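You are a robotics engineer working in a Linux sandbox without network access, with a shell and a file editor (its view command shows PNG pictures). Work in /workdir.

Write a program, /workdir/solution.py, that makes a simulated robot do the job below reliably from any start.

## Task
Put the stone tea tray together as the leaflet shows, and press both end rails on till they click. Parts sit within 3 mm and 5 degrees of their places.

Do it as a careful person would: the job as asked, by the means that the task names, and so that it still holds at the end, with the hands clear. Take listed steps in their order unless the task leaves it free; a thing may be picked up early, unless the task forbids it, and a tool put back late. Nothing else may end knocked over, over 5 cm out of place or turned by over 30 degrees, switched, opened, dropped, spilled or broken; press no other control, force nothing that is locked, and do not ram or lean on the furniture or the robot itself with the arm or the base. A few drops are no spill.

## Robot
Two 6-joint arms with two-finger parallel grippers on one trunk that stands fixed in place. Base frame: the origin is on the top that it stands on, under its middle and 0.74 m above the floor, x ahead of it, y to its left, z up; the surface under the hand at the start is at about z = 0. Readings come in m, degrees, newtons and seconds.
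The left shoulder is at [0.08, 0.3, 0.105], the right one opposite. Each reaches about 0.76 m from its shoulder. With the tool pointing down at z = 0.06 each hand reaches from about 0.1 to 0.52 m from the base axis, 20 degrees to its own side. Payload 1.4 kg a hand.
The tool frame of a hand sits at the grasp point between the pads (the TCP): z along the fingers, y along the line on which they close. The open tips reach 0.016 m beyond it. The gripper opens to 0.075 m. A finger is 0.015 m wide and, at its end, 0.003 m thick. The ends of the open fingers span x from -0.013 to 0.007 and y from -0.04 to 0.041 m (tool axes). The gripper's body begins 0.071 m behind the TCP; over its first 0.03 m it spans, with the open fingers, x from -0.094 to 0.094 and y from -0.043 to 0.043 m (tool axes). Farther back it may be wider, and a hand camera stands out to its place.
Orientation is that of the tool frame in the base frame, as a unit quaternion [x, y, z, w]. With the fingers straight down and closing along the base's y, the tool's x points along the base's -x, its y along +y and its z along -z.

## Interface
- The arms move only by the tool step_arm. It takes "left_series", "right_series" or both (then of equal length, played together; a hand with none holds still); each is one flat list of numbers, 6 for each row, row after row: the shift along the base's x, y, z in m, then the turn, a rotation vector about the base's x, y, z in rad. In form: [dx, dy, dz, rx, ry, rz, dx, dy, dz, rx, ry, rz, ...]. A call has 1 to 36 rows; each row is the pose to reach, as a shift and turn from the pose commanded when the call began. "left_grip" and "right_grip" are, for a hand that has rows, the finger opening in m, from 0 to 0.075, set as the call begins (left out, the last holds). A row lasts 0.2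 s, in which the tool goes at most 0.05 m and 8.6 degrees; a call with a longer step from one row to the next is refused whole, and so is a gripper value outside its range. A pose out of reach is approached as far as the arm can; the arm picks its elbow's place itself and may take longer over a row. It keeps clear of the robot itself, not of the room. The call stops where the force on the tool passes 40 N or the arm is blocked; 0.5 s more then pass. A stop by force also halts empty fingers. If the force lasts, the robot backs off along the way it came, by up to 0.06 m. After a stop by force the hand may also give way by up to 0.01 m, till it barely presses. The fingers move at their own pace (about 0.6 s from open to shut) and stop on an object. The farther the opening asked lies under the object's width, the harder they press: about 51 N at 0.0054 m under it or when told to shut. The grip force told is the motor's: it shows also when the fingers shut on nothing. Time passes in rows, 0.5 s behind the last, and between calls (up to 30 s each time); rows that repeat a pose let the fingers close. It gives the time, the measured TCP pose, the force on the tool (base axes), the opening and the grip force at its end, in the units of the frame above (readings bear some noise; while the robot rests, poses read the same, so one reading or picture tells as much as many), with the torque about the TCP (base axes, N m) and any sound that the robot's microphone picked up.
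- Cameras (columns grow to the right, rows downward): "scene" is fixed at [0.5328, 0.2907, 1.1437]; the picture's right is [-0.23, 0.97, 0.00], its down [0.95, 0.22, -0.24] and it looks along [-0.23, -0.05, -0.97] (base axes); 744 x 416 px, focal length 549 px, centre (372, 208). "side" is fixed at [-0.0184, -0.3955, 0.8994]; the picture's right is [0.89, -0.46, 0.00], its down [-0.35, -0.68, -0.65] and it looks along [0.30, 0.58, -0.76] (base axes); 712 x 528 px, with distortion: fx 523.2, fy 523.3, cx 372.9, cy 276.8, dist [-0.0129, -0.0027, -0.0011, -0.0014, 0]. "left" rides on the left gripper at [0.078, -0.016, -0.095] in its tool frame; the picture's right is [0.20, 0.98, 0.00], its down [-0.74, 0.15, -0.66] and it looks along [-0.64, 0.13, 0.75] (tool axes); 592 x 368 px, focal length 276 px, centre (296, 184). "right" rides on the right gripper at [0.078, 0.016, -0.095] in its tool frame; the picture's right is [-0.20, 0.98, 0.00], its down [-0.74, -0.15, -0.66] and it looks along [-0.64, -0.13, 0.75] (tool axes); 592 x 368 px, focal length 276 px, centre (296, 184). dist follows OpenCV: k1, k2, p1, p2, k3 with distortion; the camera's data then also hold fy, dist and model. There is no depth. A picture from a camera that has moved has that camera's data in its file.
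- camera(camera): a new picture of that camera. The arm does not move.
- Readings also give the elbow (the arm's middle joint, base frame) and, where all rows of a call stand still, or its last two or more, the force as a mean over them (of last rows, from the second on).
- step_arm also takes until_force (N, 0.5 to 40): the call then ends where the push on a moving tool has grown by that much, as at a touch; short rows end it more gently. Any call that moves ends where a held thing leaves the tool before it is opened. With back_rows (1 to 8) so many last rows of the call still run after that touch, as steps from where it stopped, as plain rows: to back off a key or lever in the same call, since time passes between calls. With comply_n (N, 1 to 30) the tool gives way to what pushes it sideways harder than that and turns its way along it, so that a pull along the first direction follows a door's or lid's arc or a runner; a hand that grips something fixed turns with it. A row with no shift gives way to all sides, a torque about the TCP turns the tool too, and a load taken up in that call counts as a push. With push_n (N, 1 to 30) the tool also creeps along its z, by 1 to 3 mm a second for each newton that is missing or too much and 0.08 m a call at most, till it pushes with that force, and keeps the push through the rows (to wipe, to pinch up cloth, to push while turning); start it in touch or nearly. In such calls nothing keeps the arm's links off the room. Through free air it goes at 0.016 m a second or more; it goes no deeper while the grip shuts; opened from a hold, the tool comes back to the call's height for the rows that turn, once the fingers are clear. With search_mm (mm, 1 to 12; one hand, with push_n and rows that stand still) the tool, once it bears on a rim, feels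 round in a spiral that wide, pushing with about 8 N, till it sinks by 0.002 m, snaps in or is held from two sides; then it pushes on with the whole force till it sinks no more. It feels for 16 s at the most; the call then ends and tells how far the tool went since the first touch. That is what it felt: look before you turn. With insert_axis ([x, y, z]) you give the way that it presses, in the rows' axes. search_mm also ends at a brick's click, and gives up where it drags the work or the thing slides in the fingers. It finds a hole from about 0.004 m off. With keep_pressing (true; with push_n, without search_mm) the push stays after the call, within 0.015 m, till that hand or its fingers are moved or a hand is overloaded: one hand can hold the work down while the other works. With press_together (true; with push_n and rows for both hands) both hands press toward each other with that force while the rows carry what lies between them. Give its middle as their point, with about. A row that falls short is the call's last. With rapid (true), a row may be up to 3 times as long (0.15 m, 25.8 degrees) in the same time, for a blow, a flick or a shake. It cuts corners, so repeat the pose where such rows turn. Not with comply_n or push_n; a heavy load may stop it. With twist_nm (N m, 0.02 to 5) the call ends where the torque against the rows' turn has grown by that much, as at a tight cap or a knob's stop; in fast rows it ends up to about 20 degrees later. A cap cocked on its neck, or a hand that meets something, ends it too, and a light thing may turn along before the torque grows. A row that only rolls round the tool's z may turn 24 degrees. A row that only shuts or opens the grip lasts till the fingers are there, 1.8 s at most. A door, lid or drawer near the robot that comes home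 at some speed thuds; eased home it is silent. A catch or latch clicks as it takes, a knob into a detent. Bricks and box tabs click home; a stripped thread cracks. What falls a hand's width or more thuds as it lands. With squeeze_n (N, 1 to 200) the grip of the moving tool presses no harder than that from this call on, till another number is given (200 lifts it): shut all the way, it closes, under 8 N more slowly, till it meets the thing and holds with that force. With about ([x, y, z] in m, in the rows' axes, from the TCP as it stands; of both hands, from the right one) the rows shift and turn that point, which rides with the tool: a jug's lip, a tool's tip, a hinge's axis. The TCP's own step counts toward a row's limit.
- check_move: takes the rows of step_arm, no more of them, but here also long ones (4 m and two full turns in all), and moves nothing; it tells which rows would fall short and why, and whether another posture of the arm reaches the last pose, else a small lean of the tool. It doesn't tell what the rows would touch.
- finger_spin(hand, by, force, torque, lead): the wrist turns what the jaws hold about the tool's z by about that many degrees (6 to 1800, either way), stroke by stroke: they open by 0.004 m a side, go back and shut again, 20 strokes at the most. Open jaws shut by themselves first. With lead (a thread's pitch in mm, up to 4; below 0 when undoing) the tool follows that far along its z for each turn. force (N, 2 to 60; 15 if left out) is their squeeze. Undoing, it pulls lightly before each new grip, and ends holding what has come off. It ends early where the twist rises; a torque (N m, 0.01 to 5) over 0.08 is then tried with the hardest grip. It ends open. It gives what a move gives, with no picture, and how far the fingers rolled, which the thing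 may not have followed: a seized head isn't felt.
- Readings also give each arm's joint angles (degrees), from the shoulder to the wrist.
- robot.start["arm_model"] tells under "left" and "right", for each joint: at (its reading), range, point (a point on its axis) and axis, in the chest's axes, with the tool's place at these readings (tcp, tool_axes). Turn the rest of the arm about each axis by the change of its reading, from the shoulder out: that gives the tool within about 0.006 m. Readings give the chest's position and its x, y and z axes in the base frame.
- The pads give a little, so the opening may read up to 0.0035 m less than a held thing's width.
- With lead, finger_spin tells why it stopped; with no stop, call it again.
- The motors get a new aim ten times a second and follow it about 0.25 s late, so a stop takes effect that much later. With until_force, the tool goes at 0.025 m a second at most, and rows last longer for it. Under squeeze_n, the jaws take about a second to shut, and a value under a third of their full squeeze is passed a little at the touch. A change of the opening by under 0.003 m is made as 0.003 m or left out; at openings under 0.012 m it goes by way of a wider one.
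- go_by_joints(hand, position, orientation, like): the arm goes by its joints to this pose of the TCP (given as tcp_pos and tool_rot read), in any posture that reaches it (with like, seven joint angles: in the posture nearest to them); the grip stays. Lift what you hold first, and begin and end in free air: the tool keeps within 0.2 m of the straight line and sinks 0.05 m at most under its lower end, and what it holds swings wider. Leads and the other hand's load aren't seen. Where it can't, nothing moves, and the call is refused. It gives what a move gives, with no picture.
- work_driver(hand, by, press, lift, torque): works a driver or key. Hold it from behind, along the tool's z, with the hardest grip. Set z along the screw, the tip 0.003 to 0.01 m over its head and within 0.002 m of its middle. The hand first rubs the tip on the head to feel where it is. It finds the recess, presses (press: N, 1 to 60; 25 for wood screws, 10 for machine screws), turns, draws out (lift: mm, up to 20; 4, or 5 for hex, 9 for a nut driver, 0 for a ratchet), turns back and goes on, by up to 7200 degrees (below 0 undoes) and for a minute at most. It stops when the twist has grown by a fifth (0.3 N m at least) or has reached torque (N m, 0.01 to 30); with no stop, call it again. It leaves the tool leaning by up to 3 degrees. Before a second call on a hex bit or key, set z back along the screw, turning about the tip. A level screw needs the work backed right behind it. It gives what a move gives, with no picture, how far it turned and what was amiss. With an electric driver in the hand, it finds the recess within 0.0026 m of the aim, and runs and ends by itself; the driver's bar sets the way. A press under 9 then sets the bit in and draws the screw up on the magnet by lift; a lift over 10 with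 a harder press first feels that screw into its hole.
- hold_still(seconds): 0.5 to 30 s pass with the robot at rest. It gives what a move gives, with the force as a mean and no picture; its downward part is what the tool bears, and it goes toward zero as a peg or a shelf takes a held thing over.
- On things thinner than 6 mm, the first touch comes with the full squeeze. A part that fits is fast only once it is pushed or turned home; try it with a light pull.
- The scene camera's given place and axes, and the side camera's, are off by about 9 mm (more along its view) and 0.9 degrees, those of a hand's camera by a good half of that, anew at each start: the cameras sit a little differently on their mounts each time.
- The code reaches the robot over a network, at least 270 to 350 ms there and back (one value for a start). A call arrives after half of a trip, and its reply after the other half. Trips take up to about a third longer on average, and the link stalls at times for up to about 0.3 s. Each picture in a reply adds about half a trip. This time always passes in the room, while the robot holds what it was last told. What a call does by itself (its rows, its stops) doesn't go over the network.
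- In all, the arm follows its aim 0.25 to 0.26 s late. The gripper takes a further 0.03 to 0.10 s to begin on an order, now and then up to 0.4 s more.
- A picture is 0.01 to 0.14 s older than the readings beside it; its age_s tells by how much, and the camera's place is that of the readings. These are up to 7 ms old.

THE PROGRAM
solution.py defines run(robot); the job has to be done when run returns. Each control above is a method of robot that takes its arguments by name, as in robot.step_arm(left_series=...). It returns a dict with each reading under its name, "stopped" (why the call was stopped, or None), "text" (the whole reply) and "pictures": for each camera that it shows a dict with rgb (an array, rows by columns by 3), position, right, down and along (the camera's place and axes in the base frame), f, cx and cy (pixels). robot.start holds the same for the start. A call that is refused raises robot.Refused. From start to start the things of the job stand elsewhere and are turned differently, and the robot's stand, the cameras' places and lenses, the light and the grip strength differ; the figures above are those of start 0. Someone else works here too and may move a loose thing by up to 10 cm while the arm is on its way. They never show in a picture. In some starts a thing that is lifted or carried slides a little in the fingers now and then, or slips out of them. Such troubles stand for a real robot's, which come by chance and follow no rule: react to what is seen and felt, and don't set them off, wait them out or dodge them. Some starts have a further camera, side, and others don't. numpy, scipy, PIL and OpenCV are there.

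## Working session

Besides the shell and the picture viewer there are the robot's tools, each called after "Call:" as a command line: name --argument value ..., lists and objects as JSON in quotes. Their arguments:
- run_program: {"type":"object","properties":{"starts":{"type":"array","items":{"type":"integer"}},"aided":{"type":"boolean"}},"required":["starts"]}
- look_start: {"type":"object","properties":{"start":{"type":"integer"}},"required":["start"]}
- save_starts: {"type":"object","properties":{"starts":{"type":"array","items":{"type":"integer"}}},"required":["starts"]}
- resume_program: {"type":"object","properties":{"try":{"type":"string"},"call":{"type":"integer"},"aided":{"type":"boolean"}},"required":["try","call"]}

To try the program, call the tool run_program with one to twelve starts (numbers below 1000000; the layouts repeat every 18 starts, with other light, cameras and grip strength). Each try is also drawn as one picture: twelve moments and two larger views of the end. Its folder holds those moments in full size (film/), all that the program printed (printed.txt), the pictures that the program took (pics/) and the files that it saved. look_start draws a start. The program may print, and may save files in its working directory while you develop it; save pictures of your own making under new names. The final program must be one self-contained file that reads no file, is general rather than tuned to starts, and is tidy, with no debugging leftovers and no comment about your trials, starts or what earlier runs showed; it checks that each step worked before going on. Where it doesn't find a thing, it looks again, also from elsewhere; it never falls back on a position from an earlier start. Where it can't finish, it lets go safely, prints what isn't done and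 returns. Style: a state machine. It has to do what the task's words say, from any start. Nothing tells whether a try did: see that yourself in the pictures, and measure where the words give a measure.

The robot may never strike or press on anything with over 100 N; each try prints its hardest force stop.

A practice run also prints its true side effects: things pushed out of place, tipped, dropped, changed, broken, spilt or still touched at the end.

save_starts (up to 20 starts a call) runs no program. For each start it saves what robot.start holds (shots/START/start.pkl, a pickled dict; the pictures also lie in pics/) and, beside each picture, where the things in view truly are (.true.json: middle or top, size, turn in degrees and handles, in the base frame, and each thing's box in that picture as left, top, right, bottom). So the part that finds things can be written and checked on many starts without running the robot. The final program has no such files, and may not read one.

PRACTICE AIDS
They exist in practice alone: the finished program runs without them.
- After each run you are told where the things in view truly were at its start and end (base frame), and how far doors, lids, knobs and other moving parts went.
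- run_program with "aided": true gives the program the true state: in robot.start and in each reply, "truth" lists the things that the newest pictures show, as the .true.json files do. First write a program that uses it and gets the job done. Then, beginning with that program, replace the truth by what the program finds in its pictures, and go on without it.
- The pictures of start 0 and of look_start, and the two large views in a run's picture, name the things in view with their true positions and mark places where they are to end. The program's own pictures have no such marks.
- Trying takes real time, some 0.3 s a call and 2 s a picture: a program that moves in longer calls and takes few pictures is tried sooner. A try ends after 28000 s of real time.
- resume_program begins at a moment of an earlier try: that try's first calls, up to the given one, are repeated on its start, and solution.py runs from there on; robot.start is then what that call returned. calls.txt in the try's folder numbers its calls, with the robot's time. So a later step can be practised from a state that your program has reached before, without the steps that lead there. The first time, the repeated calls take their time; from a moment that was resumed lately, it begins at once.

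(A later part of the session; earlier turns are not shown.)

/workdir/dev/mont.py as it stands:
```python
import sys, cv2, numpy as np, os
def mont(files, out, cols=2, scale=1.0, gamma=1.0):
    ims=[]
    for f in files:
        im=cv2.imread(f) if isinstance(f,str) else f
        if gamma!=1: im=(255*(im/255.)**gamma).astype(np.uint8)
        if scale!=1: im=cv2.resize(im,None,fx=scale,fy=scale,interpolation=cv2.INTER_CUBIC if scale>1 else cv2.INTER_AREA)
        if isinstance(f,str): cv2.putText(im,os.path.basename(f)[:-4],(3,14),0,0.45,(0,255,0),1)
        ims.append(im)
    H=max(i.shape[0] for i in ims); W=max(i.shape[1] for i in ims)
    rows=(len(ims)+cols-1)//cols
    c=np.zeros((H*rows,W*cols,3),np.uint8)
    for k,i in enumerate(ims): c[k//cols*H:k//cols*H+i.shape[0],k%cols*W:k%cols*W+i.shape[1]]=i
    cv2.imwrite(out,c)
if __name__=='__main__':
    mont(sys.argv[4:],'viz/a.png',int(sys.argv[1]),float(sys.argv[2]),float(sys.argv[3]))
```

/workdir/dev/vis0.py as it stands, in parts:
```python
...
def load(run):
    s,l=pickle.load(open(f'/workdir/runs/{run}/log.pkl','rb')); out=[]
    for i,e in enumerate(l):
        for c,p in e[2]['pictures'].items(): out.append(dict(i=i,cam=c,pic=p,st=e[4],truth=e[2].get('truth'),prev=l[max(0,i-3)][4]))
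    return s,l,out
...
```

View /workdir/viz/b.png

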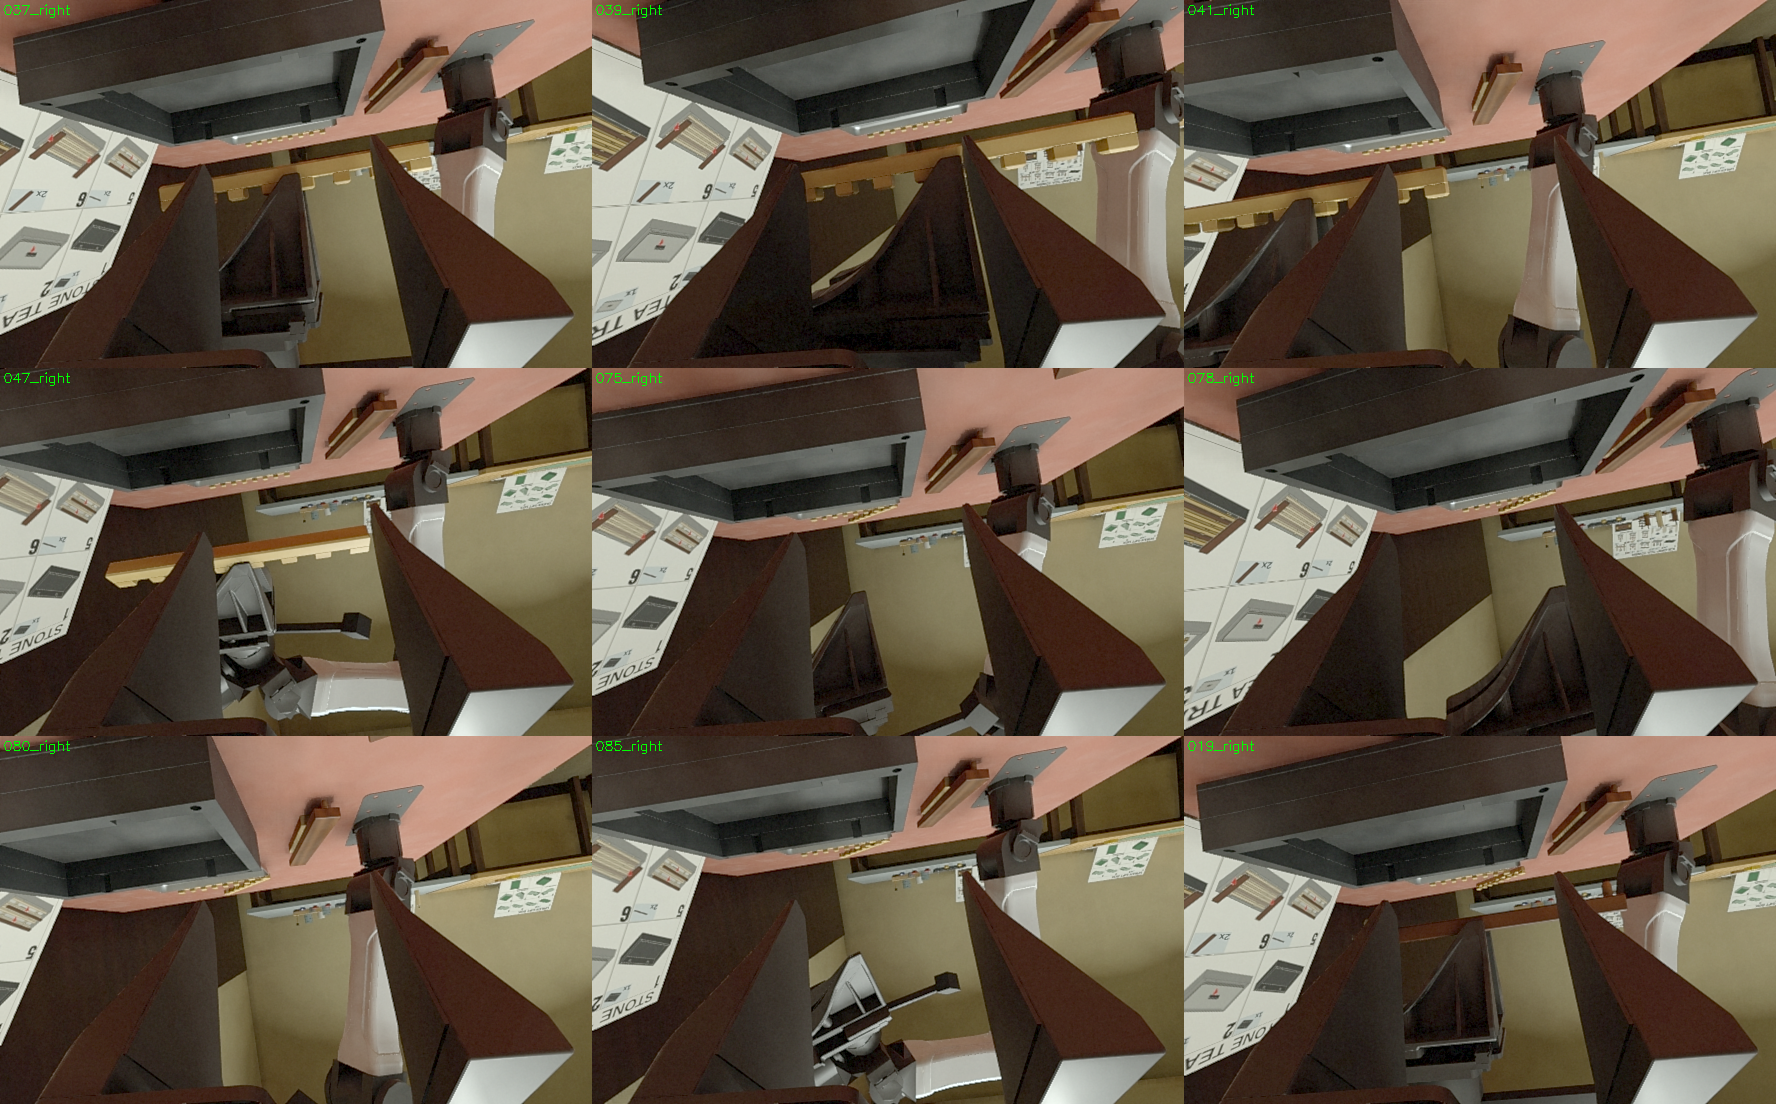

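View /workdir/viz/a.png

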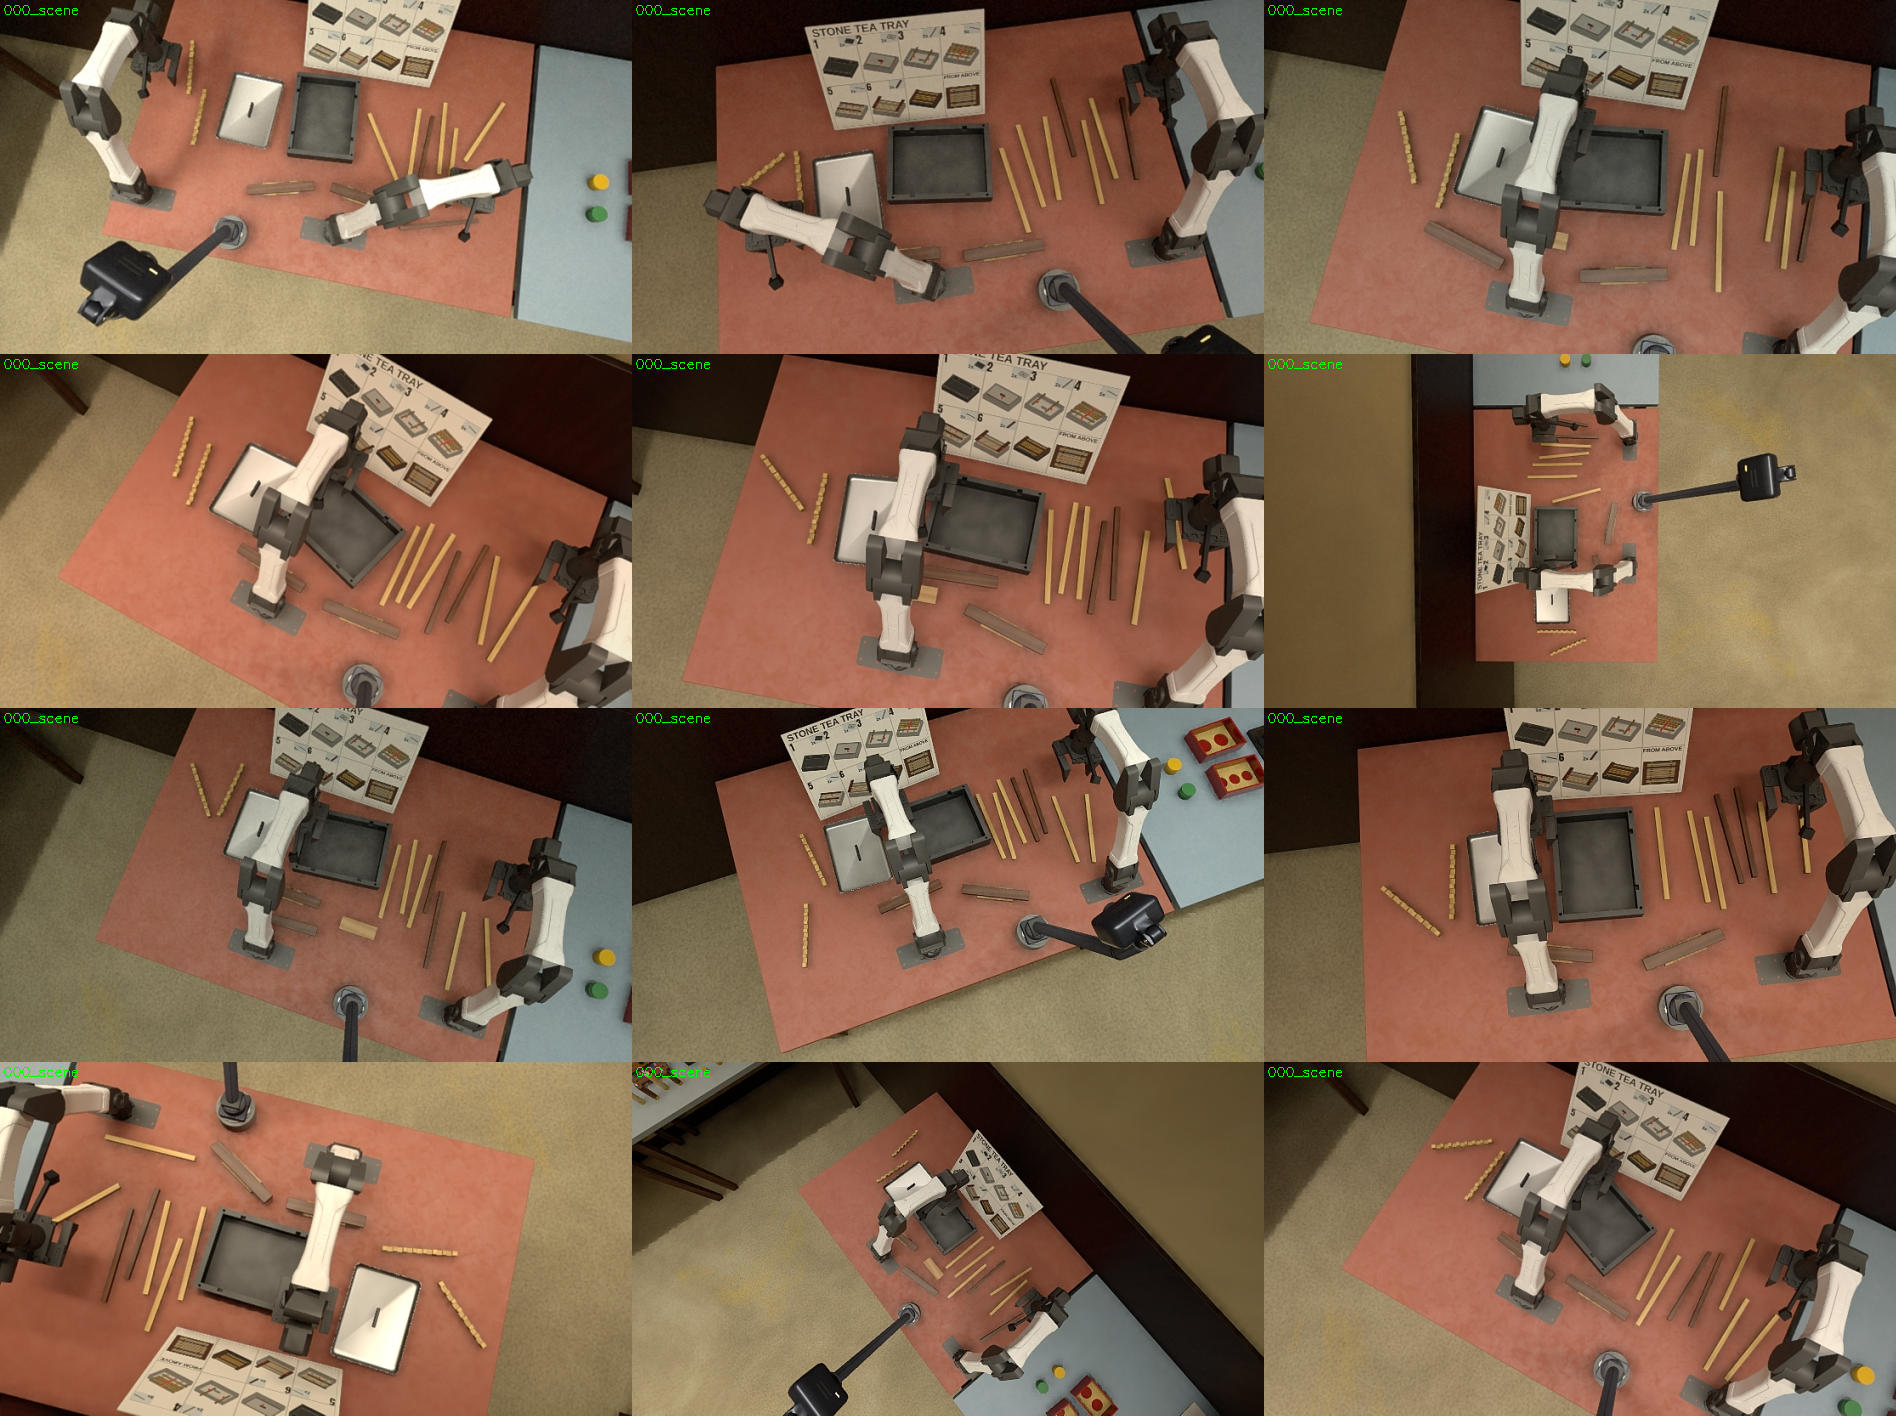

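```bash
cd /workdir; cat > /tmp/a.py <<'E'
import sys; sys.path.insert(0,'dev')
from vis0 import *
s,l,PP=load('007_start14')
ims=[]
for p in PP:
    if p['cam']=='left' and p['i'] in (20,23):
        im=(255*(p['pic']['rgb'][110:,:560,::-1]/255.)**0.55).astype('u1'); ims.append(cv2.resize(im,None,fx=3,fy=3,interpolation=cv2.INTER_CUBIC)); print(p['st']['left_finger_gap'])
cv2.imwrite('viz/a.png',np.vstack(ims))
E
python3 /tmp/a.py
```

```text
0.0113
```

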